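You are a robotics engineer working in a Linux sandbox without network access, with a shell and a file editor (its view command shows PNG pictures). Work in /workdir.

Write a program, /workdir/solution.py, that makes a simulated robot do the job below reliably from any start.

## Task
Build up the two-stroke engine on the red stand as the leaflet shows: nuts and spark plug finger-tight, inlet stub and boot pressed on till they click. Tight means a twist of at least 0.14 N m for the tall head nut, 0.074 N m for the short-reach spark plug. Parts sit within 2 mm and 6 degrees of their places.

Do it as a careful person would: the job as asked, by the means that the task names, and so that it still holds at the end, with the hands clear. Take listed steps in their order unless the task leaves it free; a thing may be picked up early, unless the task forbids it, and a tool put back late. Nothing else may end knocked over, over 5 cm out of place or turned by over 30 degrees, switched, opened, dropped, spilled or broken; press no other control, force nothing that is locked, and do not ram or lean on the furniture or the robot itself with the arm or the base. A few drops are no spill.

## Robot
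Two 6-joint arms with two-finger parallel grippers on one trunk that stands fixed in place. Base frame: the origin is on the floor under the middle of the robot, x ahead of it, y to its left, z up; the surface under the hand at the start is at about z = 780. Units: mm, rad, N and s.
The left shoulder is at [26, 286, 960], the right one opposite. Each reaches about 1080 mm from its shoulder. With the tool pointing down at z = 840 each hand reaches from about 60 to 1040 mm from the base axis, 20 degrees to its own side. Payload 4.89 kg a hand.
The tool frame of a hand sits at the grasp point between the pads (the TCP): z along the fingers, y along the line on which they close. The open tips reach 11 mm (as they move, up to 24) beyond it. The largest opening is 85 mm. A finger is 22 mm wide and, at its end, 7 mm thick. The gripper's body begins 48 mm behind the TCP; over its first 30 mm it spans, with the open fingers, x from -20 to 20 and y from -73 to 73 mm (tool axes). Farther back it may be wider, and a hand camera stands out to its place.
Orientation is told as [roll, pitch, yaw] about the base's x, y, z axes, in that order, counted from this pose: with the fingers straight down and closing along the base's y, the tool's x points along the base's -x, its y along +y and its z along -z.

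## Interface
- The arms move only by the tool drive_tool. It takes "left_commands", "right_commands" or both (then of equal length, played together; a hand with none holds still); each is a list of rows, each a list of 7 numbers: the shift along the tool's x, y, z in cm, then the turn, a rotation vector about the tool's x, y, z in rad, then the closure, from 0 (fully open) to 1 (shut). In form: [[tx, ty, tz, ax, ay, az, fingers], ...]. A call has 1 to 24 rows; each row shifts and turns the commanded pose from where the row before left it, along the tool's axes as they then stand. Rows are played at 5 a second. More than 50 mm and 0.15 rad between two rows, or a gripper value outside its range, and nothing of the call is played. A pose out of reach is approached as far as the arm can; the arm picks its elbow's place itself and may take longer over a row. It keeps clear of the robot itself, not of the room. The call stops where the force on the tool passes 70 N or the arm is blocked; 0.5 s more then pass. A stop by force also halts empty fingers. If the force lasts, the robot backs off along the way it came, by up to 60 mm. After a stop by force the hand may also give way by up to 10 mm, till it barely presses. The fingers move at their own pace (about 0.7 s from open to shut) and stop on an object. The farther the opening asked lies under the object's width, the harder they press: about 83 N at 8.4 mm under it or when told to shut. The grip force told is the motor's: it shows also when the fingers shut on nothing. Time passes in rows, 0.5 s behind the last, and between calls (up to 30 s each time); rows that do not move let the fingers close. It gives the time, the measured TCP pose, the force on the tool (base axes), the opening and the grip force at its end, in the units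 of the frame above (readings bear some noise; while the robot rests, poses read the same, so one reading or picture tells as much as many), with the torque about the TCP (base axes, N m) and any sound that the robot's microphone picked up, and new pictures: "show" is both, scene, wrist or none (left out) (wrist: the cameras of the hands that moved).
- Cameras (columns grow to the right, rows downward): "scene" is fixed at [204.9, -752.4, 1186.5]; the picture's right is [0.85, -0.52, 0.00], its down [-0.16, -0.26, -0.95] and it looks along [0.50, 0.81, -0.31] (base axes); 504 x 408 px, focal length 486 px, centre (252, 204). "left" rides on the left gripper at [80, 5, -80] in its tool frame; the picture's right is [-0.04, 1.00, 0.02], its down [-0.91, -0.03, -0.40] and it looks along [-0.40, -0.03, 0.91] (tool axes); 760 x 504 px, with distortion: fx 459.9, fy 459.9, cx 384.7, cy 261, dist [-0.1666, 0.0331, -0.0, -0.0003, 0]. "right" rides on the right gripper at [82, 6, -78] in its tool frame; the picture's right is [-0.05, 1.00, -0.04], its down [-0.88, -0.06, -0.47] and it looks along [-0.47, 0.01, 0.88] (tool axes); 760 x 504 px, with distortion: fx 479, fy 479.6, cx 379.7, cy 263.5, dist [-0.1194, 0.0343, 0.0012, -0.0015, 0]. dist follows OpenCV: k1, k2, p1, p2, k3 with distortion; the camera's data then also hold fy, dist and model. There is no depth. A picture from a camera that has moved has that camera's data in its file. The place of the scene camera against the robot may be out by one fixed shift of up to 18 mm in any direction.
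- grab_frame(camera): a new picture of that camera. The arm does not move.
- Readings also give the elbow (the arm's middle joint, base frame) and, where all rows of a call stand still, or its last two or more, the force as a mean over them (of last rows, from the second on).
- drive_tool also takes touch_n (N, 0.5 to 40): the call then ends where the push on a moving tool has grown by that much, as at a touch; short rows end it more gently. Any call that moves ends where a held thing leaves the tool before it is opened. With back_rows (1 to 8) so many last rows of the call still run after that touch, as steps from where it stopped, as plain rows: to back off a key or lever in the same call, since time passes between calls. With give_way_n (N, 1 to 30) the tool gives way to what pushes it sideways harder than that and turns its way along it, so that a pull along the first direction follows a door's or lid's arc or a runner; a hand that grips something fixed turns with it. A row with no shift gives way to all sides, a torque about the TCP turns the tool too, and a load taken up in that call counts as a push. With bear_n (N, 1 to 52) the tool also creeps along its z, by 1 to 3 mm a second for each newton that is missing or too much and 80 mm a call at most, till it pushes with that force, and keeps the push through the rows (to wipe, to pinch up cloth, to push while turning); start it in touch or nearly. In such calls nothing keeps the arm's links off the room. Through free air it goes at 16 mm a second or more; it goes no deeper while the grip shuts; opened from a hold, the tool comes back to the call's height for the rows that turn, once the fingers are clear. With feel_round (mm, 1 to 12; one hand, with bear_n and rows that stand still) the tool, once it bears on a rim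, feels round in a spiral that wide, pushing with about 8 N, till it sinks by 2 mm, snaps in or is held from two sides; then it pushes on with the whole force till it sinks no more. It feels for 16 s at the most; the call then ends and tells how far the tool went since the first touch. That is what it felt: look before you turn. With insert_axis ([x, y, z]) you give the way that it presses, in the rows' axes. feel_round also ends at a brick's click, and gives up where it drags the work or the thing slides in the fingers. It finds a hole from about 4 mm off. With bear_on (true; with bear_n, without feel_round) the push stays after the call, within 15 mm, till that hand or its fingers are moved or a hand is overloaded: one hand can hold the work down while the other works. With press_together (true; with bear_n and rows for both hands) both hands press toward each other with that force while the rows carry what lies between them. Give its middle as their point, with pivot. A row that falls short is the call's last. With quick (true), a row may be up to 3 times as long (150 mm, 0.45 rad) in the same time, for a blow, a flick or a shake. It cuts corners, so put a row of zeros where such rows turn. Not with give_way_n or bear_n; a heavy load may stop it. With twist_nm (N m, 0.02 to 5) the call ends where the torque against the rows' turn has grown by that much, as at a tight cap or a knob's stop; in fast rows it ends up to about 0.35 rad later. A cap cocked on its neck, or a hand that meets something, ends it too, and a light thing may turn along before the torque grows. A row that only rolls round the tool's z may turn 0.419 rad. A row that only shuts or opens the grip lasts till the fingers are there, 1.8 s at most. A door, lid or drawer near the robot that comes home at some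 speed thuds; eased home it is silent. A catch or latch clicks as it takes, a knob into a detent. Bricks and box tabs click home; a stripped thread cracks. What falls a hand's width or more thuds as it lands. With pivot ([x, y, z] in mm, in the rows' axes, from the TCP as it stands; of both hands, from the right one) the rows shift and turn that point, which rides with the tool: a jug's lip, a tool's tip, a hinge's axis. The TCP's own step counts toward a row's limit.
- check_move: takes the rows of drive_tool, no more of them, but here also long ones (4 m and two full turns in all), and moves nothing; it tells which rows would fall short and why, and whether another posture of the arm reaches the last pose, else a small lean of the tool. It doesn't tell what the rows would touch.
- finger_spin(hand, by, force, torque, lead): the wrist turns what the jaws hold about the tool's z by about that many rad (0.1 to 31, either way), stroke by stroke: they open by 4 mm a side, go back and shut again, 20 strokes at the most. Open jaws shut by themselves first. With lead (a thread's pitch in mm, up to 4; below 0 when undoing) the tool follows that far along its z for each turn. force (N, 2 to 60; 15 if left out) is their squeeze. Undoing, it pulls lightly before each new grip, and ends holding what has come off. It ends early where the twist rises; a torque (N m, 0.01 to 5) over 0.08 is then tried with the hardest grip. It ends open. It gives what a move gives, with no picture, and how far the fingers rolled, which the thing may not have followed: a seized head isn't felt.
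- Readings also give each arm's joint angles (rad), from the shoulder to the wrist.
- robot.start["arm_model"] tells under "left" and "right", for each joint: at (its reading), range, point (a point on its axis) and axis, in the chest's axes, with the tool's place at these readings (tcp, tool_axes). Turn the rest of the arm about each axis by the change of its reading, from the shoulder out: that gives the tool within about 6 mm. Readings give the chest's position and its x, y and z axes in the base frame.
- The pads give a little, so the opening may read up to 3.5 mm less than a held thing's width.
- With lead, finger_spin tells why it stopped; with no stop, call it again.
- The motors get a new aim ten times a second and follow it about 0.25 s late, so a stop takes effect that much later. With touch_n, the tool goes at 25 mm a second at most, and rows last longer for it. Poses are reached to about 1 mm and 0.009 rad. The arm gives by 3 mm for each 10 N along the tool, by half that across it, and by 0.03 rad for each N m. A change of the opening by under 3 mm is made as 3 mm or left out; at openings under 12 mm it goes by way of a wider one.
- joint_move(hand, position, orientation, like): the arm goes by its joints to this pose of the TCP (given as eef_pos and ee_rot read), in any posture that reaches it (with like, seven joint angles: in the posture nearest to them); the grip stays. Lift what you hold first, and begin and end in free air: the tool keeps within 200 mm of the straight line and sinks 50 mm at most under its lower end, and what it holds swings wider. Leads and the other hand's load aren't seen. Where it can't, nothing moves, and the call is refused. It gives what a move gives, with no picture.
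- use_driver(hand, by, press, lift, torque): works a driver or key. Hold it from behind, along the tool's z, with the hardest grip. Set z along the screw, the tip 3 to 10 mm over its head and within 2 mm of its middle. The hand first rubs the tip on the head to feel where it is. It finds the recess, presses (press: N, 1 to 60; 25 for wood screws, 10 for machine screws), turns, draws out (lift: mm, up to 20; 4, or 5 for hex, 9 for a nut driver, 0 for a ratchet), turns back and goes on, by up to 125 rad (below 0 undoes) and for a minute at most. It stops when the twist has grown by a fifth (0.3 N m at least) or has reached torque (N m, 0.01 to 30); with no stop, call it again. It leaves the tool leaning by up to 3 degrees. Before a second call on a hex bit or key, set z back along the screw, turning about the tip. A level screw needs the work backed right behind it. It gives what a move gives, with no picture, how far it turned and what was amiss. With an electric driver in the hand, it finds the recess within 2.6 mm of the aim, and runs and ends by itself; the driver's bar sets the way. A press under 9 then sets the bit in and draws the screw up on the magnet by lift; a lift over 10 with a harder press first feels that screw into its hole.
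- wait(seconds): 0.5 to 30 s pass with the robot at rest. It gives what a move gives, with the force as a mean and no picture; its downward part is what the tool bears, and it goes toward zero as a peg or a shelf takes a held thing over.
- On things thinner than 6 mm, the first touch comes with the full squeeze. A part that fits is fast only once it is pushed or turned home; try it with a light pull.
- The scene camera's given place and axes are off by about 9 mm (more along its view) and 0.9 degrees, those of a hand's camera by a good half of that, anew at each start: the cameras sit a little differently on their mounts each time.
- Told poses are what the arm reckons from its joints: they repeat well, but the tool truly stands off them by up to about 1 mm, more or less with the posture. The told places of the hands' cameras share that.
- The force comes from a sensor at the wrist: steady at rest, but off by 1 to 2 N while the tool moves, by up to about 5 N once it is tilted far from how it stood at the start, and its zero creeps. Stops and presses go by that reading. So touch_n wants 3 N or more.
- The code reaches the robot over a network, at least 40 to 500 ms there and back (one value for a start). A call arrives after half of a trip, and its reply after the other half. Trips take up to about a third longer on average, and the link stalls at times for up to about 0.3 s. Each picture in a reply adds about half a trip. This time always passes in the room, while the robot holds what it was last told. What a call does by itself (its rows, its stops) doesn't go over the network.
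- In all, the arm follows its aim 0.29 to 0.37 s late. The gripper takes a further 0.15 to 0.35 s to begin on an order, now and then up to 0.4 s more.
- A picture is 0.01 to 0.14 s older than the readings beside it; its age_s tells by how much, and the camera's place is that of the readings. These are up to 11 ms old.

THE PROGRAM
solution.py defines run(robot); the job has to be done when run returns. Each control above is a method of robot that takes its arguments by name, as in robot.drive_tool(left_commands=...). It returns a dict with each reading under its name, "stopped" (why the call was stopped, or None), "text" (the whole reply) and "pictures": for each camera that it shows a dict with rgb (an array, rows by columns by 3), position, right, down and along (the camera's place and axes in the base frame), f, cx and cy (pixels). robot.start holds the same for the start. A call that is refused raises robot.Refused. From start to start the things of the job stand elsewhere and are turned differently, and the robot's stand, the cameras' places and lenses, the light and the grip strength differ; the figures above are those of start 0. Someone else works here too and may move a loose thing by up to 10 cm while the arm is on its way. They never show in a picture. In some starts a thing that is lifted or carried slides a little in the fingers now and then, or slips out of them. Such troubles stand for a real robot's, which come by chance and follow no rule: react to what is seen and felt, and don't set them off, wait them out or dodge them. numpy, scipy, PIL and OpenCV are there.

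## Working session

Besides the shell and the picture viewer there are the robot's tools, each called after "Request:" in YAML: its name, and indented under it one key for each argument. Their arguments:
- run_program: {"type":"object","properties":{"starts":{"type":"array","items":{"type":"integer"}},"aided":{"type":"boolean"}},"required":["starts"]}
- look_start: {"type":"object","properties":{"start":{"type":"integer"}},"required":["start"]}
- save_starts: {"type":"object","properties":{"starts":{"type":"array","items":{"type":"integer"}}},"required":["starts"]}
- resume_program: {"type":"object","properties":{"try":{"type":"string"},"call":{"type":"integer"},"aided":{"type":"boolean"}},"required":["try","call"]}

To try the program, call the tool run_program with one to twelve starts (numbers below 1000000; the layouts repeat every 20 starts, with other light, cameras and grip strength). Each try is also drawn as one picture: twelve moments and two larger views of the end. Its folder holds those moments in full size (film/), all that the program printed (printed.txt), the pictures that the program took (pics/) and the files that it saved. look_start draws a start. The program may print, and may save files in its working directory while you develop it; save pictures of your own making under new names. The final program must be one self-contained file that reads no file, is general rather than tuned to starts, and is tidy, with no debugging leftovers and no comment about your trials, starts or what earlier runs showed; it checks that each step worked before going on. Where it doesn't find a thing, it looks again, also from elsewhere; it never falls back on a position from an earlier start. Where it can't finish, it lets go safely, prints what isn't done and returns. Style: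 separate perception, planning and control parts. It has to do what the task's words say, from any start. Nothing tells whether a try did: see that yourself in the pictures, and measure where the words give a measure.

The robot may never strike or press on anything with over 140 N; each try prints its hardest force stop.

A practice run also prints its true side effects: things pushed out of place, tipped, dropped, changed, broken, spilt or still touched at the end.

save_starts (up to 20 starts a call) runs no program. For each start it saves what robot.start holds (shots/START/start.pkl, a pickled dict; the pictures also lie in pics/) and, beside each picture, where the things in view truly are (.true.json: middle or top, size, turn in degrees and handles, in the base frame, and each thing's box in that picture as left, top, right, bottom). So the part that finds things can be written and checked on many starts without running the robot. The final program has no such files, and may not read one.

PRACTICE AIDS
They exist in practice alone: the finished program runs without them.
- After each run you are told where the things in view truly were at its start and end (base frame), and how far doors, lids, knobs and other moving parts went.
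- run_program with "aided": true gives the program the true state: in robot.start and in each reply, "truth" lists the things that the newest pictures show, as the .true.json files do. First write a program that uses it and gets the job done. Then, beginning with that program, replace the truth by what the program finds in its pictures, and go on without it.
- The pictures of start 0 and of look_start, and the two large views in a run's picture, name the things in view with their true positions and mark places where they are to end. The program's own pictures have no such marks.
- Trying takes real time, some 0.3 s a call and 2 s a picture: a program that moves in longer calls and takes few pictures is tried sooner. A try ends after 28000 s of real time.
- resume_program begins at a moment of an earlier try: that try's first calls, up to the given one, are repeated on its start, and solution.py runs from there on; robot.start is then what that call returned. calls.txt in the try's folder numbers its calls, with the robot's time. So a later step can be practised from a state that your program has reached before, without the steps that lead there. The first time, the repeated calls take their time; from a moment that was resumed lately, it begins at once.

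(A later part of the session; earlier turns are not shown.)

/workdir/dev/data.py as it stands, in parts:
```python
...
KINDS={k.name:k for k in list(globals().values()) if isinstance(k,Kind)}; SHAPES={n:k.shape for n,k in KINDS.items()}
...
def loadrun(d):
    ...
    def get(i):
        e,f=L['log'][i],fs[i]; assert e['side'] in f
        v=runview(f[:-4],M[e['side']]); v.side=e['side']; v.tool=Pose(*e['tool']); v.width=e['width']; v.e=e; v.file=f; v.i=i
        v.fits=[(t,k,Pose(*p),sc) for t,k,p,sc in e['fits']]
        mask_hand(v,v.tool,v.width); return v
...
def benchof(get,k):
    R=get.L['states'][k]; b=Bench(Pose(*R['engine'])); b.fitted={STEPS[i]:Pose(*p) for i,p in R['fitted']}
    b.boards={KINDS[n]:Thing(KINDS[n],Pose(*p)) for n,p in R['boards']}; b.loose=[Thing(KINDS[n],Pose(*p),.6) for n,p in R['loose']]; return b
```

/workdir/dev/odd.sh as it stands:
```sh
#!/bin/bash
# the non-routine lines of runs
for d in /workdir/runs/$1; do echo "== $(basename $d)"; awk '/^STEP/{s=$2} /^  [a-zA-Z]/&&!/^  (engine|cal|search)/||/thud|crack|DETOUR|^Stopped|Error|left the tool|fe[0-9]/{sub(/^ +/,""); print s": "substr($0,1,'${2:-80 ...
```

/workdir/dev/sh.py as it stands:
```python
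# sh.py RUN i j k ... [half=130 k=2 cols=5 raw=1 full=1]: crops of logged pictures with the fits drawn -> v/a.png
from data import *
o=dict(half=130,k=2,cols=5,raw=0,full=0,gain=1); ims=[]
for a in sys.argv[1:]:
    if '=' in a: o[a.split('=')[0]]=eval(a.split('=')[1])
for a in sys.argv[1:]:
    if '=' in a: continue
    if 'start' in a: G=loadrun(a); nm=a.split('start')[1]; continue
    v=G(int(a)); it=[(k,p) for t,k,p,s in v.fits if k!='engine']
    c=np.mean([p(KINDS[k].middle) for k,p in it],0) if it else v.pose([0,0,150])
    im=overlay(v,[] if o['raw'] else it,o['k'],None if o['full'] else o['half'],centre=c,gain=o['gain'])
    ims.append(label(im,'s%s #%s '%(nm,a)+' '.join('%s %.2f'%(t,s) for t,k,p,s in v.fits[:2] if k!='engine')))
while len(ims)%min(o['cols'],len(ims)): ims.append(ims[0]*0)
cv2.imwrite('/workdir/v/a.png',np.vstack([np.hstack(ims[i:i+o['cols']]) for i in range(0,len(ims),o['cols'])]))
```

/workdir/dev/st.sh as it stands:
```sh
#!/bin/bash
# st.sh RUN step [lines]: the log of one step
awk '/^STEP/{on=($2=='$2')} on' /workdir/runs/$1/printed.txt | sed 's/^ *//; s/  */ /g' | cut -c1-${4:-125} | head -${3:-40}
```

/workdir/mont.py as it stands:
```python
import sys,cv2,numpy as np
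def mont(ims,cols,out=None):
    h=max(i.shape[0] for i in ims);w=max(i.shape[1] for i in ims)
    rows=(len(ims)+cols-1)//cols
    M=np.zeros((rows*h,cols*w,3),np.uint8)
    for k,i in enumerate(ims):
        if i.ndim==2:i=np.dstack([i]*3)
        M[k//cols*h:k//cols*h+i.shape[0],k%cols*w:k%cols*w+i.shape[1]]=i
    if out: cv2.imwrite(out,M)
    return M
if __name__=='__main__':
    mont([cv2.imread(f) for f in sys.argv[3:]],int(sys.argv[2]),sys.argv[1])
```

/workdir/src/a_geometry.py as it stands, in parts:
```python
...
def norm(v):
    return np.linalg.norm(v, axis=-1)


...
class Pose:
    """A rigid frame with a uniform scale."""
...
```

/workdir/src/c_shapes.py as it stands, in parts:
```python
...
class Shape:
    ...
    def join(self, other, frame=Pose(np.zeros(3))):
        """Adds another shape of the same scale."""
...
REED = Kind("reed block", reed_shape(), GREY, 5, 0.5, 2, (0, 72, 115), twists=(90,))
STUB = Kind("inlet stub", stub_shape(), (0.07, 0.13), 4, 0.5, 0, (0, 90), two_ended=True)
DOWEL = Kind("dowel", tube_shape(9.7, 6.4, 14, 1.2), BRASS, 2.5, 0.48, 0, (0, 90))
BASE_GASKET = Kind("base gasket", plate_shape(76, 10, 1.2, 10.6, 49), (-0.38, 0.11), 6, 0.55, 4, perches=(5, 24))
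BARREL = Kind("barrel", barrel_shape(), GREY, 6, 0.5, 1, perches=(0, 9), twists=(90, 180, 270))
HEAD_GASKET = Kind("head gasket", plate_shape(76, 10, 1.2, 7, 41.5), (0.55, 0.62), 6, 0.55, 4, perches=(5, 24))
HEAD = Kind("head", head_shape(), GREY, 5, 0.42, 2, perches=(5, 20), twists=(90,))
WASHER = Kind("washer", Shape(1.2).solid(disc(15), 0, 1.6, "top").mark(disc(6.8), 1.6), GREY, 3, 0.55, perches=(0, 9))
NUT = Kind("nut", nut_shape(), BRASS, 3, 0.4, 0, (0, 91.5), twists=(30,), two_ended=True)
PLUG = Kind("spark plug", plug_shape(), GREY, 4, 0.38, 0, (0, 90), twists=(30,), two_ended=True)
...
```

```bash
cd /workdir && for s in 0 3 6 8; do echo "== $s"; awk '/^STEP/{s=$2} /lower aim/{l=$0; sub(/.*left/,"left",l)} /  seat #/{x=$0; gsub(/ +/," ",x); print s, l, x}' runs/021_start$s/printed.txt | cut -c1-110; done
```

```text
== 0
0 left 0.8 meets 23.6 fall 0.0  seat #24 0.77 [-0.21 0.4 0.36] y-0.1 t0.6
1 left 1.1 meets 9.2 fall 0.0  seat #29 0.76 [-0.38 -0.44 0.61] y0.7 t0.8
2 left 1.1 meets 97.4 fall 0.0  seat #34 0.72 [-0.24 -0.1 1.37] y0.9 t0.1
3 left 19.8 meets 97.4 fall 19.8  seat #63 0.75 [-0.08 -0.12 1.85] y-1.6 t0.1
4 left 3.6 meets 92.7 fall 0.6  seat #68 0.43 [-0.6 0.27 3.71] y1.6 t1.8
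5 left -0.3 meets 91.5 fall 0.0  seat #73 0.57 [-0.01 -0.27 -0.86] y0.6 t0.4
6 left 3.3 meets 29.1 fall 0.0  seat #78 0.85 [-0.24 -0.23 -1.19] y0.3 t0.1
7 left -1.1 meets 28.0 fall 0.0  seat #83 0.55 [ 0.77 0.29 -1.36] y-0.3 t0.2
8 left 7.2 meets 11.0 fall 5.8  seat #89 0.65 [ 0.79 -0.73 0.02] y-0.4 t0.0
9 left 6.5 meets 11.0 fall 5.3  seat #95 0.70 [ 0.13 -0.43 -0.22] y-0.1 t0.0
10 left 7.1 meets 11.0 fall 5.7  seat #101 0.69 [ 0.39 -0.24 -0.25] y0.4 t0.1
11 left 7.6 meets 11.0 fall 6.2  seat #107 0.64 [ 0.38 -0.26 -0.43] y0.4 t0.1
12 left 0.4 meets 4.3 fall 0.0  seat #113 0.66 [ 0. -0.64 0.36] y28.1 t0.1
13 left 0.3 meets 4.3 fall 0.0  seat #118 0.62 [-0.16 -0.55 0.06] y8.9 t0.2
14 left -0.7 meets 4.3 fall 0.0  seat #124 0.64 [ 0.05 -0.78 0.14] y54.1 t0.2
15 left 0.6 meets 4.3 fall 0.0  seat #130 0.68 [ 0.15 -0.71 0.25] y32.4 t0.1
16 left -2.4 meets 2.7 fall 0.0  seat #136 0.50 [-0.14 -0.5 0.9 ] y-9.2 t0.3
17 left -2.9 meets 18.6 fall 0.0  seat #142 0.77 [-0.07 0.1 -2.21] y4.4 t0.2
17 left -2.9 meets 18.6 fall 0.0  seat #144 0.76 [-0.04 0.2 -2.07] y-1.1 t0.2
17 left -2.9 meets 18.6 fall 0.0  seat #146 0.75 [-0.13 0.27 -2.36] y0.8 t0.2
17 left -2.9 meets 18.6 fall 0.0  seat #148 0.79 [ 0. 0.04 -3. ] y1.5 t0.1
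== 3
0 left 0.3 meets 23.5 fall 0.0  seat #24 0.76 [-0.01 0.75 -0.29] y-0.3 t0.5
1 left 1.3 meets 9.1 fall 0.0  seat #29 0.73 [-0.13 -0.53 0.09] y-1.4 t0.9
2 left 1.0 meets 97.0 fall 0.0  seat #34 0.76 [ 0.35 -0.28 1.19] y-1.4 t0.1
3 left 0.3 meets 97.0 fall 0.0  seat #39 0.64 [0.29 0.07 0.37] y-0.5 t0.1
4 left 4.7 meets 92.3 fall 1.2  seat #43 0.65 [-0.64 -0.49 0.46] y0.1 t1.3
5 left 0.4 meets 91.2 fall 0.0  seat #48 0.61 [ 0.34 -0.47 0.48] y-0.1 t0.0
6 left 5.6 meets 29.0 fall 1.9  seat #53 0.85 [-0.3 -0.31 -0.13] y0.7 t0.3
7 left -0.4 meets 27.9 fall 0.0  seat #58 0.58 [ 0.18 -0.23 0.1 ] y-0.2 t0.3
8 left 8.3 meets 10.9 fall 7.6  seat #64 0.66 [-0.05 0.1 -0.81] y-0.1 t0.0
9 left 7.7 meets 10.9 fall 7.4  seat #70 0.70 [ 0.02 -0.58 -0.76] y-0.3 t0.0
10 left 8.8 meets 10.9 fall 8.1  seat #76 0.53 [ 0.29 -0.11 -1.43] y0.2 t0.0
11 left 8.0 meets 10.9 fall 7.3  seat #82 0.66 [-0.17 -0.01 -0.86] y0.2 t0.0
12 left 1.4 meets 4.3 fall 0.3  seat #87 0.58 [ 0.09 -0.13 0.01] y23.7 t0.3
13 left -0.8 meets 4.3 fall 0.3  seat #92 0.65 [-0.15 -0.05 -0.34] y-24.1 t0.2
14 left -0.6 meets 4.3 fall 0.0  seat #100 0.58 [-0.03 -0.18 -1.6 ] y13.5 t0.3
15 left -1.3 meets 4.3 fall 0.4  seat #107 0.58 [-0.1 -0.38 -0.48] y30.2 t0.2
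16 left -0.4 meets 2.7 fall 0.0  seat #112 0.58 [-0.02 0.22 -0.31] y19.7 t0.2
17 left -1.2 meets 18.6 fall 0.0  seat #117 0.70 [ 0.04 0.25 -2.47] y-1.8 t0.1
17 left -1.2 meets 18.6 fall 0.0  seat #119 0.71 [ 0.11 -0.15 -3.46] y-2.9 t0.1
== 6
0 left 0.4 meets 23.5 fall 0.0  seat #24 0.74 [-0.02 -0.3 0.71] y0.0 t0.5
1 left 0.7 meets 9.1 fall 0.0  seat #29 0.78 [ 0.01 -0.28 0.63] y-4.1 t0.8
2 left 0.4 meets 96.9 fall 0.0  seat #34 0.71 [-0.09 0.07 0.72] y0.8 t0.0
3 left 0.9 meets 96.9 fall 0.0  seat #39 0.74 [0.25 0.31 0.67] y0.7 t0.0
4 left 2.8 meets 92.2 fall 0.4  seat #44 0.52 [-0.53 0.22 6.01] y1.0 t1.6
5 left 0.8 meets 91.1 fall 0.0  seat #49 0.62 [-0.35 0.26 0.17] y-0.1 t0.3
6 left 3.8 meets 29.0 fall 0.0  seat #54 0.90 [-0.47 -0.74 -0.29] y-0.0 t0.5
7 left -0.2 meets 27.9 fall 0.0  seat #59 0.61 [ 0.97 -0.14 0.15] y0.0 t0.2
8 left 8.0 meets 10.9 fall 7.1  seat #65 0.62 [-0.17 0.11 0.15] y0.3 t0.0
9 left 7.1 meets 10.9 fall 6.8  seat #71 0.67 [-0.07 0.18 -0.21] y0.7 t0.1
10 left 7.6 meets 10.9 fall 7.0  seat #77 0.66 [ 0.25 0.48 -0.36] y0.3 t0.1
11 left 7.6 meets 10.9 fall 7.1  seat #83 0.64 [1.15 0.89 0.59] y0.2 t0.0
12 left 0.1 meets 4.3 fall 0.0  seat #89 0.70 [ 0.54 0.28 -0.19] y24.4 t0.1
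13 left 0.6 meets 4.3 fall 0.0  seat #95 0.73 [ 0.92 -0.03 -0.14] y18.8 t0.1
14 left 0.3 meets 4.3 fall 0.1  seat #102 0.72 [ 0.66 0.2 -0.74] y-0.2 t0.1
15 left 0.3 meets 4.3 fall 0.1  seat #106 0.11 [0.26 0.66 6.92] y38.8 t0.1
15 left 0.3 meets 4.3 fall 0.0  seat #115 0.65 [ 0.76 0.21 -0.7 ] y25.8 t0.4
16 left -1.5 meets 2.7 fall 0.0  seat #123 0.59 [-0.57 0.18 -0.23] y19.4 t0.1
17 left -1.8 meets 18.5 fall 0.0  seat #131 0.76 [-0.05 0.04 -3.67] y-0.5 t0.2
== 8
0 left 1.1 meets 26.7 fall 0.0  seat #23 0.76 [0.13 0.14 1.04] y0.1 t0.5
1 left 0.2 meets 10.3 fall 0.0  seat #28 0.68 [-0.9 -0.05 0.38] y-3.4 t0.4
2 left -0.4 meets 109.9 fall 0.0  seat #33 0.71 [-0.11 -0.3 0.1 ] y-0.1 t0.1
3 left -0.2 meets 109.9 fall 0.0  seat #38 0.69 [0.14 0.05 0.35] y-0.9 t0.0
4 left 17.0 meets 104.5 fall 16.4  seat #42 0.69 [-0.49 -0.32 0.38] y-0.1 t0.4
5 left -1.4 meets 103.2 fall 0.0  seat #47 0.65 [ 0.39 0.47 -0.19] y-0.3 t0.5
6 left 4.1 meets 32.9 fall 1.0  seat #52 0.89 [-0.15 0.64 -0.41] y-0.3 t0.1
7 left -0.5 meets 31.6 fall 0.0  seat #57 0.54 [ 0.29 -0.45 0.09] y-0.6 t0.2
8 left -0.5 meets 31.6 fall 0.0  seat #61 0.44 [-0.09 -0.43 0.11] y-1.5 t0.0
9 left 9.1 meets 12.4 fall 8.6  seat #68 0.56 [-0.44 0.22 -0.23] y0.8 t0.1
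10 left 8.2 meets 12.4 fall 7.7  seat #74 0.64 [-0.28 0.15 -0.26] y-0.1 t0.1
11 left 9.2 meets 12.4 fall 8.7  seat #80 0.61 [-0.1 0.37 -0.38] y-0.4 t0.1
12 left 1.1 meets 4.9 fall 0.0  seat #86 0.64 [ 0.17 -0.21 -0.73] y9.1 t0.0
13 left 1.2 meets 4.9 fall 0.0  seat #92 0.68 [ 0.11 -0.3 -0.24] y33.4 t0.3
14 left -2.3 meets 4.9 fall 0.0  seat #99 0.64 [-0.11 -0.44 0.15] y50.1 t0.1
15 left -0.5 meets 4.9 fall 0.0  seat #129 0.57 [ 0.06 -0.24 -0.17] y4.6 t0.0
16 left 0.3 meets 3.1 fall 0.0  seat #134 0.43 [ 0.12 0.2 -0.05] y25.4 t0.4
17 left -3.9 meets 21.0 fall 0.0  seat #139 0.67 [-0.19 0.55 -2.42] y-1.9 t0.2
17 left -3.9 meets 21.0 fall 0.0  seat #141 0.65 [-0.18 0.42 -1.82] y-3.1 t0.2
17 left -3.9 meets 21.0 fall 0.0  seat #143 0.68 [-0.09 0.53 -1.96] y-3.0 t0.1
17 left -3.9 meets 21.0 fall 0.0  seat #145 0.68 [-0.08 0.47 -1.92] y-4.6 t0.3
```

```bash
cd /workdir/dev && python3 sh.py 021_start6 43 44 021_start0 67 68 half=330 k=2 cols=2 raw=1 && python3 - <<'E'
from data import *
for s,I in ((0,(34,63,68,73)),(6,(39,44,49)),(3,(39,43,48)),(8,(38,42,47))):
    G=loadrun(f'021_start{s}'); b=benchof(G,4)
    for i in I:
        T=G.L['log'][i]['truth'] or []
        print(s,i,[(t['name'][:6],np.round((np.array(t['foot_top_z'])-b.engine.p[2])/b.engine.scale,1).tolist()) for t in T if 'foot_top_z' in t and norm(np.array(t['centre'][:2])-b.engine.p[:2])<60])
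E
```

```text
0 34 [('hollow', [88.1, 102.9])]
0 63 [('hollow', [88.1, 102.9]), ('hollow', [88.1, 102.9])]
0 68 [('green ', [91.3, 105.1]), ('hollow', [88.1, 102.9]), ('hollow', [88.1, 102.9])]
0 73 [('green ', [92.4, 93.4]), ('finned', [80.7, 159.0]), ('hollow', [88.1, 102.9]), ('hollow', [88.1, 102.9])]
6 39 [('hollow', [86.8, 101.7]), ('hollow', [87.9, 101.7]), ('stand-', [-0.3, 189.9])]
6 44 [('green ', [91.1, 103.8]), ('hollow', [86.8, 101.7]), ('hollow', [87.9, 101.7]), ('stand-', [-0.3, 189.9])]
6 49 [('green ', [92.2, 93.2]), ('finned', [80.5, 159.1]), ('hollow', [86.8, 101.7]), ('hollow', [87.9, 101.7]), ('stand-', [-0.3, 189.9])]
3 39 [('hollow', [88.1, 101.9]), ('hollow', [87.1, 100.9])]
3 43 [('green ', [92.4, 93.4]), ('hollow', [88.1, 101.9]), ('hollow', [87.1, 100.9])]
3 48 [('green ', [92.4, 93.4]), ('finned', [80.7, 159.3]), ('hollow', [88.1, 101.9]), ('hollow', [87.1, 100.9])]
8 38 [('hollow', [87.3, 101.4]), ('hollow', [87.3, 101.4])]
8 42 [('green ', [92.0, 93.9]), ('hollow', [87.3, 101.4]), ('hollow', [87.3, 101.4])]
8 47 [('green ', [92.0, 92.9]), ('finned', [79.8, 159.5]), ('hollow', [87.3, 101.4]), ('hollow', [87.3, 101.4])]
```

View /workdir/v/a.png

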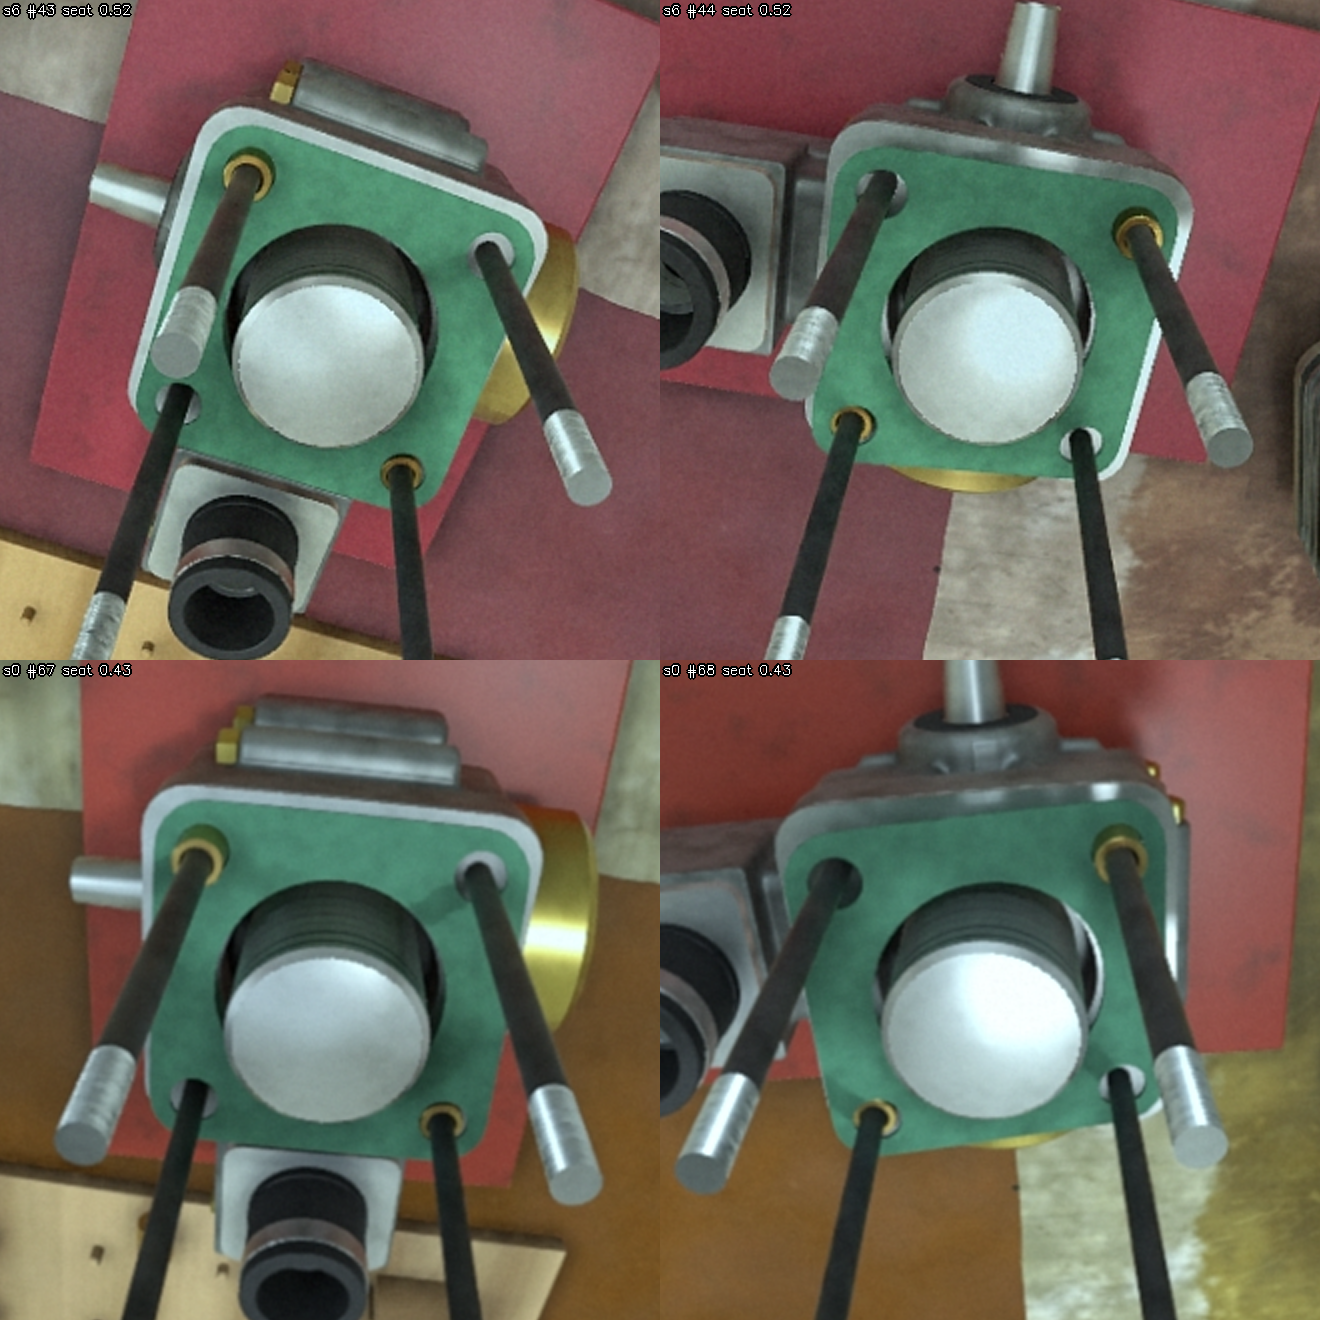

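```bash
cd /workdir && grep -n "def edge_scores" src/d_fit.py && dev/st.sh 021_start6 4 && dev/st.sh 021_start0 4 && dev/st.sh 021_start6 5 && dev/st.sh 021_start6 6
```

```text
35:def edge_scores(shape, pose, views, covers=()):
STEP 4 base gasket t 347 call 152 real 415
plan seat [413. 226. 801.] 0.9/0.0 a0.00 h0 p3.5 s0 open 8.0 fall 0.7
again #40 0.87 [-0.15 -0.46 0. ] 0 deg
366 to4 d[-0.5 1.1 -6.6] F[ 0.2 -0.1 0.4] Tz0.04 w80.3/0 
light w 71.5 asked 71.5 reads 71.5 f 1.5
hand #41 0.67 [ 0.31 -0.17 0. ] [-0. -0. 0.1] w71.5/1
hand #42 0.79 [-0.66 0.09 -0. ] [ 0. -0. 0.] w71.5/1
follow 0.81 [-0.01 -0.2 0. ] 0.01
390 to4.5 d[ 0.1 -0.1 -8.5] F[0.4 0.8 0.5] Tz0.04 w71.5/2 
395 to4.5 d[ 0.4 -0.1 -82.9] F[0.2 0.2 1.2] Tz0.04 w71.5/1 STOP 
397 be8 d[-0.1 0.1 -0.3] F[-1. 1.9 8.5] Tz0.00 w71.5/3 
398 be22 d[ 0.5 -0.3 -0.4] F[-3.7 4. 22.4] Tz0.03 w72.8/10 
lower aim [-0.4 -0.1] left 2.8 meets 92.2 fall 0.4
follow 0.69 [ 0.08 -0.14 0. ] -0.17
seat #44 0.52 [-0.53 0.22 6.01] y1.0 t1.6
base gasket: on
STEP 4 base gasket t 399 call 186 real 490
plan seat [505. 195. 804.] 0.9/0.0 a0.00 h0 p3.5 s0 open 8.0 fall 0.8
again #64 0.70 [-0.14 0.18 0. ] 0 deg
414 to4 d[-1. 0.8 -6.9] F[ 0.4 -0.9 0.5] Tz-0.04 w80.3/0 
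light w 71.9 asked 71.5 reads 71.5 f 2.5
hand #65 0.67 [ 1.39 -0.06 -0.01] [-0. -0. -0.1] w71.5/3
hand #66 0.77 [-0.76 0.37 0.01] [0. 0. 0.2] w71.5/3
follow 0.71 [ 0.18 -0.51 0. ] -0.01
438 to4.5 d[ 0.1 0.1 -8.2] F[ 0.1 -0.9 0.5] Tz-0.02 w71.5/3 
442 to4.5 d[ 0.9 -0.4 -83.3] F[ 0.5 -0.7 1.3] Tz-0.07 w71.5/4 STOP 
lower aim [-0.11 0.17] left 3.6 meets 92.7 fall 0.6
follow 0.51 [-0.09 -0.29 0. ] -0.16
seat #68 0.43 [-0.6 0.27 3.71] y1.6 t1.8
base gasket: on
STEP 5 barrel t 410 call 187 real 496
plan seat [563. 147. 822.] 0.0/0.0 a0.00 h59 p4 s0 open 8.0 fall 0.0
again #45 0.60 [0.14 0.02 0. ] 0 deg
421 to4 d[ 0.1 -0.3 -25.6] F[0.3 0. 0.8] Tz0.04 w31.2/0 
hand #46 0.47 [ 0.46 -0.22 0. ] [ 0. -0. 0.2] w23.1/74
hand #47 0.56 [-0.14 0.29 0. ] [ 0. -0. 0.] w23.1/74
follow 0.75 [-0.07 0.03 0. ] -0.02
437 to4.5 d[ 0.3 0.2 -8.7] F[ 0.4 0.1 -10.1] Tz0.04 w23.1/74 
441 to4.5 d[ -0.2 0.3 -84.7] F[ 0.5 -0.2 -8.3] Tz0.04 w23.1/74 STOP 
lower aim [ 0.36 -0.01] left 0.8 meets 91.1 fall 0.0
follow 0.66 [0.13 0.09 0. ] 0.02
seat #49 0.62 [-0.35 0.26 0.17] y-0.1 t0.3
barrel: on
STEP 6 head gasket t 451 call 210 real 551
plan seat [434. 342. 801.] 0.0/0.0 a0.00 h0 p3 s0 open 8.0 fall 0.0
again #50 0.83 [-0.28 0.07 0. ] 0 deg
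463 to4 d[ 0.7 1.2 -7.3] F[ 0.6 -0.1 0.4] Tz0.04 w80.1/0 
hand #51 0.76 [ 0.04 0.18 -0. ] [-0. -0. 0.2] w71.5/22
hand #52 0.78 [-0.1 0.26 -0. ] [-0. -0. -0.] w71.5/21
follow 0.51 [ 0.01 -0.04 0. ] -0.03
477 to4.5 d[ 0.2 -0.2 -9.9] F[-0.8 -0.2 0.7] Tz0.04 w71.5/22 
479 to4.5 d[ -0.2 0.1 -18.4] F[-0.1 0.4 1. ] Tz0.05 w71.5/22 STOP 
481 be8 d[ 0. -0.2 -0.3] F[-1.5 0.7 10. ] Tz0.11 w71.5/22 
486 be8,fe3.5 d[-0.4 0.5 0. ] F[ 0.2 -0.2 0.7] Tz0.04 w71.5/22 it sank and bears again, or is held from two sides; the comman
lower aim [-0.62 0.56] left 3.8 meets 29.0 fall 0.0
follow 0.56 [-0.06 -0.22 0. ] 0.07
seat #54 0.90 [-0.47 -0.74 -0.29] y-0.0 t0.5
head gasket: on
```

```bash
cd /workdir && dev/odd.sh '02[01]_start*' 120 14
```

```text
== 020_start2
0: 153  d[-0.1  0.1 38.2] F[-0.3  0.4  0.1] Tz-0.02 w16.5/0 stopped in row 5 (right hand): the held thing left the tool; th
0: the reed block slipped out
1: 231  d[ 14.  221.4  87.8] F[-0.4  0.  -0.3] Tz0.01 w28.4/0 stopped in row 19 (right hand): the held thing left the tool;
1: stopped in row 19 (right hand): the held thing left the tool; the commanded pose is now the measured one
1: 304  d[-0.2 -0.6  6.7] F[ 0.  -0.1 -0.5] Tz0.00 w21.2/0 stopped in row 2 (right hand): the held thing left the tool; the
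2: 345 be8,fe3 d[ -0.3  -0.1 -16.4] F[ 0.3  1.3 -1. ] Tz-0.06 w10.4/21 stopped in row 3 (right hand): it sank and bears aga
2: 361 be8,fe3 d[ -0.2   0.3 -30.1] F[-1.1  1.7 -0.4] Tz-0.05 w10.4/20 stopped in row 3 (right hand): it sank and bears aga
3: 413 be8,fe3 d[ -0.3  -0.4 -13.1] F[ 0.2 -1.6  0.6] Tz-0.07 w10.4/21 stopped in row 3 (right hand): it sank and bears aga
6: 564 be8,fe3 d[-0.2 -0.7  0. ] F[0.  0.1 0.2] Tz0.09 w81.2/19 stopped in row 3 (left hand): it sank and bears again, or i
      4 12: the nut has moved
12: 839 be8,fe3 d[ 4.8  1.9 -0.7] F[-1.9 -5.6  3.9] Tz-0.02 w12.8/19  
12: 858 be8,fe3 d[ 54.7  38.2 -15.2] F[ 0.8 -0.1 -0.7] Tz0.09 w12.8/20  
12: 859 heard: thud
12: the nut is not on its thread
== 020_start3
1: 212  d[-0.4 -0.7 13.2] F[-0.3 -0.2 -0.1] Tz-0.03 w18.4/0 stopped in row 2 (right hand): the held thing left the tool; th
2: 260 be8,fe3 d[-0.1 -3.5 -1.2] F[-2.8 -2.2  1.1] Tz0.03 w9.2/31 stopped in row 3 (right hand): it sank and bears again, o
3: the dowel is gone from its place
      2 3: the fingers don't get down to the dowel
3: Stopped: the dowel does not get onto its seat. Not done: dowel, base gasket, barrel, head gasket, head, washer, washer, 
== 021_start0
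6: 519 be8,fe3.5 d[-1.6 -0.6  0.1] F[-2.4  0.3  1.8] Tz0.01 w71.5/19 it sank and bears again, or is held from two sides; th
12: the nut has moved
14: the nut has moved
14: 1082 be8,fe3.5 d[-4.  -1.  -4.3] F[0.3 1.5 1.9] Tz-0.17 w13.3/62 it sank and bears again, or is held from two sides; the
15: the nut has moved
15: 1232 be8,fe3.5 d[ 3.6  2.1 -4.9] F[0.  1.6 1.8] Tz-0.17 w13.3/61 it sank and bears again, or is held from two sides; the
16: the spark plug has moved
17: the boot has moved
      4 17: the boot did not click
17: Stopped: the boot does not get onto its seat. Not done: boot.
== 021_start1
: Stopped: the tray is not found. Not done: reed block, inlet stub, dowel, dowel, base gasket, barrel, head gasket, head, 
== 021_start10
0: plan DETOUR reed block [639. -91. 796.] 6.5/3.0 a1.25 h27 p4 s0 open 8.0 fall 0.0
0: the reed block is gone from its place
2: File "<frozen runpy>", line 203, in _run_module_as_main
2: File "<frozen runpy>", line 88, in _run_code
2: File "solution.py", line 1909, in run
2: File "solution.py", line 1824, in run
2: File "solution.py", line 1842, in w
2: File "solution.py", line 1811, in carry_out
2: File "solution.py", line 1570, in inspect
2: File "solution.py", line 1842, in w
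2: File "solution.py", line 897, in on_seat
2: File "solution.py", line 717, in rated
2: File "solution.py", line 606, in likeness
== 021_start2
: Stopped: the tray is not found. Not done: reed block, inlet stub, dowel, dowel, base gasket, barrel, head gasket, head, 
== 021_start3
1: 236  d[-0.1 -0.3 12.4] F[-0.2 -0.8 -0.2] Tz-0.02 w18.7/0 the held thing left the tool; the commanded pose is now the mea
6: 489 be8,fe3.5 d[-1.3  0.9  0.1] F[-0.8  0.3  0.4] Tz0.03 w71.6/20 it sank and bears again, or is held from two sides; th
10: the washer does not go on
14: plan DETOUR nut [ 504. -353.  778.] 4.9/2.2 a1.57 h10 p1 s0 E open 8.0 fall 0.0
14: the nut has moved
14: plan DETOUR nut [ 505. -351.  778.] 5.0/2.3 a-1.57 h10 p1 s0 E open 8.0 fall 0.0
15: plan DETOUR nut [ 524. -202.  787.] 4.1/1.3 a1.57 h10 p1.5 s0 open 8.0 fall 0.0
17: the boot did not click
== 021_start4
: Stopped: the engine is not seen clearly. Not done: reed block, inlet stub, dowel, dowel, base gasket, barrel, head gaske
== 021_start5
1: the inlet stub is gone from its place
      3 2: the dowel is gone from its place
2: the dowel has moved
2: the fingers don't get down to the dowel
      3 2: the dowel is gone from its place
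2: 430 heard: thud
      5 2: the dowel is gone from its place
2: the dowel could not be taken
      8 2: the dowel is gone from its place
2: the dowel could not be taken
      8 2: the dowel is gone from its place
2: the dowel could not be taken
2: Stopped: the dowel does not get onto its seat. Not done: dowel, dowel, base gasket, barrel, head gasket, head, washer, w
== 021_start6
0: 184 be8,fe3.5 d[ -1.4  -1.1 -23. ] F[ 0.1 -0.1  1.2] Tz0.01 w20.3/57 it sank and bears again, or is held from two sides;
6: 486 be8,fe3.5 d[-0.4  0.5  0. ] F[ 0.2 -0.2  0.7] Tz0.04 w71.5/22 it sank and bears again, or is held from two sides; th
12: the nut has moved
13: the nut has moved
14: plan DETOUR nut [ 420. -245.  791.] 4.5/1.8 a1.57 h10 p1 s0 E open 8.0 fall 0.0
15: plan DETOUR nut [ 530. -361.  791.] 4.5/1.9 a1.57 h10 p1 s0 E open 8.0 fall 0.0
15: the nut has moved
15: the fingers missed the nut
      3 16: the spark plug has moved
17: plan DETOUR boot [ 500. -307.  795.] 4.0/1.9 a1.57 h20 p3 s0 open 8.0 fall 0.0
17: the boot has moved
17: plan DETOUR boot [ 494. -305.  795.] 4.0/1.9 a1.57 h20 p3 s0 open 8.0 fall 0.0
== 021_start7
3: 308 be8,fe3.5 d[ -1.3   2.4 -83.3] F[-0.4  0.5  0.8] Tz-0.01 w9.6/69  
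      4 4: the hand does not get to its place
4: Stopped: the base gasket does not get onto its seat. Not done: base gasket, barrel, head gasket, head, washer, washer, w
== 021_start8
1: 221  d[-1.   2.4  4.9] F[ 0.2 -0.8  0.3] Tz-0.03 w20.8/0 the held thing left the tool; the commanded pose is now the mea
8: 532  d[ 62.5 281.3 179.7] F[ 0.6 -0.1 -0.4] Tz0.00 w8.4/1 the held thing left the tool; the commanded pose is now the me
8: stopped in row 20 (right hand): the held thing left the tool; the commanded pose is now the measured one
9: the washer is gone from its place
12: the nut has moved
13: the nut has moved
14: the nut is gone from its place
14: the nut has moved
15: the nut has moved
      4 17: the boot did not click
17: Stopped: the boot does not get onto its seat. Not done: boot.
```

```bash
cd /workdir && dev/st.sh 021_start0 14 14; dev/st.sh 021_start0 15 14;  dev/st.sh 021_start5 2 30 100; dev/st.sh 021_start7 3 14
```

```text
STEP 14 nut t 1042 call 578 real 3060
plan seat [ 607. -119. 794.] 2.3/2.3 a1.07 h10 p1.5 s0 open 4.0 fall 0.0
again #119 0.61 [ 1.76 4.01 -0.02] 1 deg
the nut has moved
plan seat [ 608. -115. 794.] 1.0/1.0 a1.07 h10 p1.5 s0 open 8.0 fall 0.0
again #120 0.63 [ 0.06 -0.15 -0.02] 1 deg
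1057 to4 d[ 0.2 0.7 -15. ] F[-2.1 0.3 2.7] Tz-0.14 w21.6/0 
hand #121 0.52 [0.5 0.19 0.3 ] [ 0.2 -0. -0.3] w13.5/63
hand #122 0.70 [ 2.91 -0.18 -3.23] [ 1.7 -4.6 -3.1] w13.5/63
follow 0.38 [-0.08 -0.06 0. ] -0.00
1072 to4.5 d[-0.2 0.1 -3.2] F[-0.2 1.6 2.7] Tz-0.19 w13.5/63 STOP 
1074 be8 d[-0.1 0. -0.1] F[-0.4 1. 7.8] Tz-0.15 w13.5/63 
1082 be8,fe3.5 d[-4. -1. -4.3] F[0.3 1.5 1.9] Tz-0.17 w13.3/62 it sank and bears again, or is held from two sides; the comman
1083 to4.5 d[0. 0. 0.] F[-0.5 1. 4. ] Tz-0.14 w13.3/62 
STEP 15 nut t 1190 call 648 real 3836
plan seat [ 754. -249. 794.] 2.5/2.5 a1.07 h15.5 p1.5 s0 open 8.0 fall 0.0
again #125 0.64 [-1.78 5.52 -0.01] 0 deg
the nut has moved
plan seat [ 752. -244. 794.] 1.1/1.0 a1.07 h10 p1.5 s0 open 8.0 fall 0.3
again #126 0.63 [ 0.19 -0.04 -0.01] 0 deg
1206 to4 d[ 0.8 1.2 -14.6] F[ 0.2 -0.2 1.5] Tz0.02 w21.3/0 
1207 to4 d[-0.9 -0.8 -0.3] F[0.7 1.1 3.1] Tz-0.02 w21.3/0 
hand #127 0.56 [-2.14 -0.06 3.97] [ 1. -4.5 -1.8] w13.5/62
hand #128 0.59 [-0.13 0.11 -0.08] [ 0.1 -0. -0.2] w13.3/62
follow 0.39 [-0. 0.04 0. ] -0.10
1221 to4.5 d[ 0. -0.6 -1.3] F[-0.7 1.1 1.5] Tz-0.16 w13.3/62 STOP 
1223 be8 d[-0.1 0.1 -0.2] F[-0.6 0.5 8.7] Tz-0.11 w13.3/62 
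1232 be8,fe3.5 d[ 3.6 2.1 -4.9] F[0. 1.6 1.8] Tz-0.17 w13.3/61 it sank and bears again, or is held from two sides; the comman
STEP 2 dowel t 260 call 105 real 328
plan seat [ 642. -354. 802.] 0.5/0.0 a0.50 h10.5 p2.5 s4 open 8.0 fall 0.0
again #35 0.25 [ 0.05 -0.42 0. ] 0 deg
the dowel is gone from its place
plan seat [ 605. -383. 802.] 0.7/0.2 a0.50 h10.5 p2.5 s4 open 8.0 fall 0.0
again #36 0.29 [-10.53 1.8 0. ] 0 deg
the dowel is gone from its place
search do76
plan seat [ 605. -383. 802.] 0.7/0.2 a0.50 h10.5 p2.5 s4 open 8.0 fall 0.0
again #41 0.29 [-11.25 2.15 0. ] 0 deg
the dowel is gone from its place
search do78
plan seat [ 605. -383. 802.] 0.7/0.2 a0.50 h10.5 p2.5 s4 open 8.0 fall 0.0
again #46 0.35 [-10.49 0.78 0. ] 0 deg
the dowel has moved
plan seat [ 595. -382. 802.] 1.0/0.5 a0.50 h10.5 p2.5 s4 open 8.0 fall 0.0
again #47 0.37 [-1.98 -0.6 0. ] 0 deg
338 to4 d[-0.1 0.5 -3.4] F[-0.5 -0.9 0.8] Tz-0.04 w16.8/0 STOP 
339 to4 d[ 0.1 -0.2 -0.1] F[-0.9 -0.1 1. ] Tz-0.06 w16.8/0 STOP 
the fingers don't get down to the dowel
follow 0.72 [-0.3 0.08 0. ] 0.04
seat #49 0.26 [0.01 0.02 4.79] y0.5 t0.0
plan seat [ 593. -383. 802.] 1.0/0.5 a0.50 h10.5 p2.5 s4 open 8.0 fall 0.0
again #50 0.33 [-1.48 -1.01 0. ] 0 deg
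the dowel is gone from its place
search do70
plan seat [ 642. -355. 802.] 0.5/0.0 a0.50 h10.5 p2.5 s4 open 8.0 fall 0.0
again #55 0.25 [ 0.17 -0.37 0. ] 0 deg
the dowel is gone from its place
search do72
STEP 3 dowel t 271 call 124 real 354
plan seat [ 634. -216. 799.] 0.5/0.0 a0.50 h10.5 p2.5 s4 open 8.0 fall 0.0
again #35 0.60 [ 0.44 -0.03 0. ] 0 deg
280 to4 d[ -0.2 0.2 -10.4] F[ 0.5 0.8 -1.4] Tz-0.03 w17.2/0 
281 to4 d[ 0.2 -0.3 -0.9] F[ 0.5 0.5 -1.1] Tz-0.02 w17.2/0 
hand #36 0.62 [-0.21 0.15 0.11] [0. 0. 0.] w9.6/69
hand #37 0.73 [-0.33 -0.22 0.18] [0. 0. 0.] w9.6/70
follow 0.76 [-0.07 0.07 0. ] -0.01
297 to4.5 d[ 0.1 0.1 -2.2] F[ 0. -0.2 1.5] Tz0.00 w9.6/69 STOP 
299 be8 d[0.1 0. 0. ] F[-0.3 -0.3 6.6] Tz0.02 w9.6/69 
308 be8,fe3.5 d[ -1.3 2.4 -83.3] F[-0.4 0.5 0.8] Tz-0.01 w9.6/69 
310 to4.5 d[ -0.1 0.3 -14.1] F[0.2 0.1 1.9] Tz0.00 w9.6/70 STOP 
312 be8 d[0. 0. 0.] F[0.8 1.6 6.8] Tz-0.02 w9.6/69 
314 be22 d[ 0. -0.2 -2.8] F[-3.9 -1.5 20.7] Tz0.00 w9.6/70 
```

```bash
cd /workdir/dev && cat > t15.py <<'E'
from data import *
N={'reed':REED,'gree':BASE_GASKET,'finn':BARREL,'copp':HEAD_GASKET,'cyli':HEAD,'holl':DOWEL,'head':WASHER,'rubb':STUB,'tall':NUT,'shor':PLUG,'spar':PLUG}
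for r in ['020_start2','020_start3']+[f'021_start{s}' for s in (0,3,5,6,7,8,10)]:
    G=loadrun(r); o=[]
    for i,e in enumerate(G.L['log']):
        for tag,k,p,sc in e['fits']:
            if tag=='hand':
                m=Pose(*p)(KINDS[k].middle); tool=Pose(*e['tool'])
                T=[t for t in e['truth'] or [] if N.get(t['name'][:4]) is KINDS[k] and norm(t['centre']-m)<30]
                if T:
                    d=(m-T[0]['centre'])@tool.R
                    if norm(d)>2 and k!='barrel': o.append('#%d %s %.2f %s'%(i,k[:6],sc,d.round(1)))
                else: o.append('#%d %s %.2f -'%(i,k[:4],sc))
    print(r,'; '.join(o))
print([e['truth'] for e in G.L['log'] if e['truth']][-1][:1])
E
python3 t15.py
```

```text
020_start2 #47 dowel 0.65 [-1.3 -0.2  1.9]; #117 nut 0.37 [-2.5 -0.   0.4]; #123 nut 0.33 [-1.4 -1.2 -0.8]; #124 nut 0.38 [-1.1 -1.3 -1.2]
020_start3 #37 dowel 0.75 [-1.3  0.6  1.6]; #49 dowel 0.02 [-3.2  0.1 -5.9]; #50 dowel 0.05 [-4.3  0.4 -5.4]
021_start0 #122 nut 0.70 [ 2.6  0.2 -4. ]; #127 nut 0.56 [-3.6  0.8  2.6]; #128 nut 0.59 [-3.   0.7  3.1]; #139 boot 0.48 -; #140 boot 0.38 -
021_start3 #109 spar 0.53 -; #110 spar 0.62 -; #114 boot 0.46 -; #115 boot 0.40 -
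021_start5 
021_start6 #126 boot 0.33 -; #128 boot 0.48 -; #129 boot 0.30 -
021_start7 #41 base g 0.41 [-1.   0.   2.5]; #42 base g 0.36 [-1.1  0.3  2.2]
021_start8 #136 boot 0.34 -; #137 boot 0.35 -
021_start10 
[{'name': 'reed valve block', 'centre': [651.0, -25.0, 857.0], 'size': [42.0, 49.0, 42.0], 'yaw': 73.0, 'tilt': 0, 'foot_top_z': [836.0, 878.0]}]
```

```bash
cd /workdir && python3 - <<'E'
import re,glob,numpy as np
for d in sorted(glob.glob('runs/02[01]_start*')):
    st=''
    for l in open(d+'/printed.txt'):
        if l.startswith('STEP'): st=' '.join(l.split()[1:3])
        m=re.match(r'\s+hand #(\d+) ([\d.]+) \[(.*?)\] \[(.*?)\]',l)
        if m:
            a=np.array(m[3].split(),float); b=np.array(m[4].split(),float)
            if (np.linalg.norm(a)>1.6 or np.linalg.norm(b)>2.5) and 'boot' not in st: print(d[5:],st,re.sub(' +',' ',l.strip()))
E
dev/st.sh 020_start2 0 22; dev/st.sh 021_start8 8 22;  dev/st.sh 021_start8 9 8
```

```text
021_start0 14 nut hand #122 0.70 [ 2.91 -0.18 -3.23] [ 1.7 -4.6 -3.1] w13.5/63
021_start0 15 nut hand #127 0.56 [-2.14 -0.06 3.97] [ 1. -4.5 -1.8] w13.5/62
021_start3 1 inlet hand #27 0.71 [ 1.21 0.32 -1.41] [0.1 0.5 0. ] w29.2/27
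021_start3 14 nut hand #97 0.74 [-0.2 -0.04 -0.09] [-0.7 -5.3 0.6] w12.4/34
021_start6 14 nut hand #97 0.65 [ 0.39 -0.19 -0.18] [ -0.3 -14.4 0.1] w18.7/73
021_start6 16 spark hand #121 0.39 [-0.42 0.28 0.26] [-26.4 0.2 -13.7] w11.2/54
021_start8 5 barrel hand #44 0.58 [0.22 0.1 1.79] [-0.2 0.5 0. ] w25.2/40
021_start8 5 barrel hand #45 0.59 [0.43 0.88 6.31] [-0.7 0.2 -0.6] w25.2/40
021_start8 15 nut hand #127 0.65 [ 1.84 0.12 -1.28] [-0.2 -2.6 0.1] w12.8/23
STEP 0 reed block t 113 call 42 real 135
plan seat [ 484. -212. 817.] 0.0/0.0 a0.00 h33 p2.5 s0 open 8.0 fall 0.0
again #20 0.71 [0.27 0.21 0. ] 0 deg
149 to4 d[ -0.1 0.4 -13.9] F[-0.2 0.3 -0.3] Tz0.01 w31.3/0 
153 d[-0.1 0.1 38.2] F[-0.3 0.4 0.1] Tz-0.02 w16.5/0 stopped in row 5 (right hand): the held thing left the tool; the command
the reed block slipped out
follow [0.21 0.62 0. ] 0.04
seat #22 0.24 [ 0.02 0.7 -1.74] y0.3 t0.0
search re73
plan seat [ 485. -211. 817.] 0.0/0.0 a0.00 h33 p2.5 s0 open 8.0 fall 0.0
again #27 0.69 [0.29 0.25 0. ] 0 deg
188 to4 d[ -0.1 -0.1 -14.3] F[0. 0.4 0.2] Tz0.01 w30.7/0 
hand #28 0.67 [-0.05 0.02 -0. ] [ 0. -0. -0.1] w23.2/21
hand #29 0.72 [0.42 0.18 0. ] [ 0. -0. 0.] w23.2/20
follow [-0.07 -0.22 0. ] 0.01
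200 to4.5 d[ 0.1 -0.3 -8.9] F[-0.1 0.1 -0.8] Tz0.01 w23.2/20 
202 to4.5 d[ 0.5 0.4 -15.2] F[ 0.3 0.2 -0.9] Tz-0.01 w23.2/20 STOP 
204 be8 d[-0.3 -0.7 -4.8] F[0.2 0.6 0.8] Tz0.02 w23.2/20 
lower aim [0.04 0.2 ] left 0.6 meets 26.8 fall 0.0
follow [0. 0.08 0. ] -0.01
seat #31 0.74 [0.13 0.38 0.19] y0.0 t0.3
reed block: on
STEP 8 washer t 505 call 240 real 632
plan seat [ 507. -250. 792.] 1.2/0.3 a0.00 h0 p2 s0 open 8.0 fall 7.8
again #58 0.70 [-0.12 0.08 0. ] 0 deg
523 to4 d[-1. 0. -6.7] F[ 0.6 -0.4 0.2] Tz0.01 w23.6/0 
hand #59 0.64 [-0.04 -0.1 0. ] [-0. -0. 0.] w15.6/24
532 d[ 62.5 281.3 179.7] F[ 0.6 -0.1 -0.4] Tz0.00 w8.4/1 the held thing left the tool; the commanded pose is now the measured
stopped in row 20 (right hand): the held thing left the tool; the commanded pose is now the measured one
540 to4 d[ 0.5 0.1 -18.5] F[ 0.2 -0.3 1. ] Tz-0.01 w9.6/1 STOP 
follow 0.50 [ 0.27 -0.12 -0. ] -0.03
seat #61 0.44 [-0.09 -0.43 0.11] y-1.5 t0.0
washer: on
STEP 9 washer t 552 call 261 real 683
plan seat [ 507. -250. 792.] 1.2/0.3 a0.00 h0 p2 s0 open 8.0 fall 7.7
again #62 0.04 [0.08 1.62 0. ] 0 deg
the washer is gone from its place
plan seat [ 496. -204. 792.] 1.2/0.3 a0.00 h0 p2 s0 open 8.0 fall 7.7
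again #63 0.72 [-0.09 0.22 0. ] 0 deg
569 to4 d[ 0. -1.1 -7.6] F[ 0.1 -0.3 0.6] Tz-0.01 w24.0/0 
hand #64 0.64 [ 0.34 0.05 -0. ] [ 0. -0. 0.] w15.6/24
```

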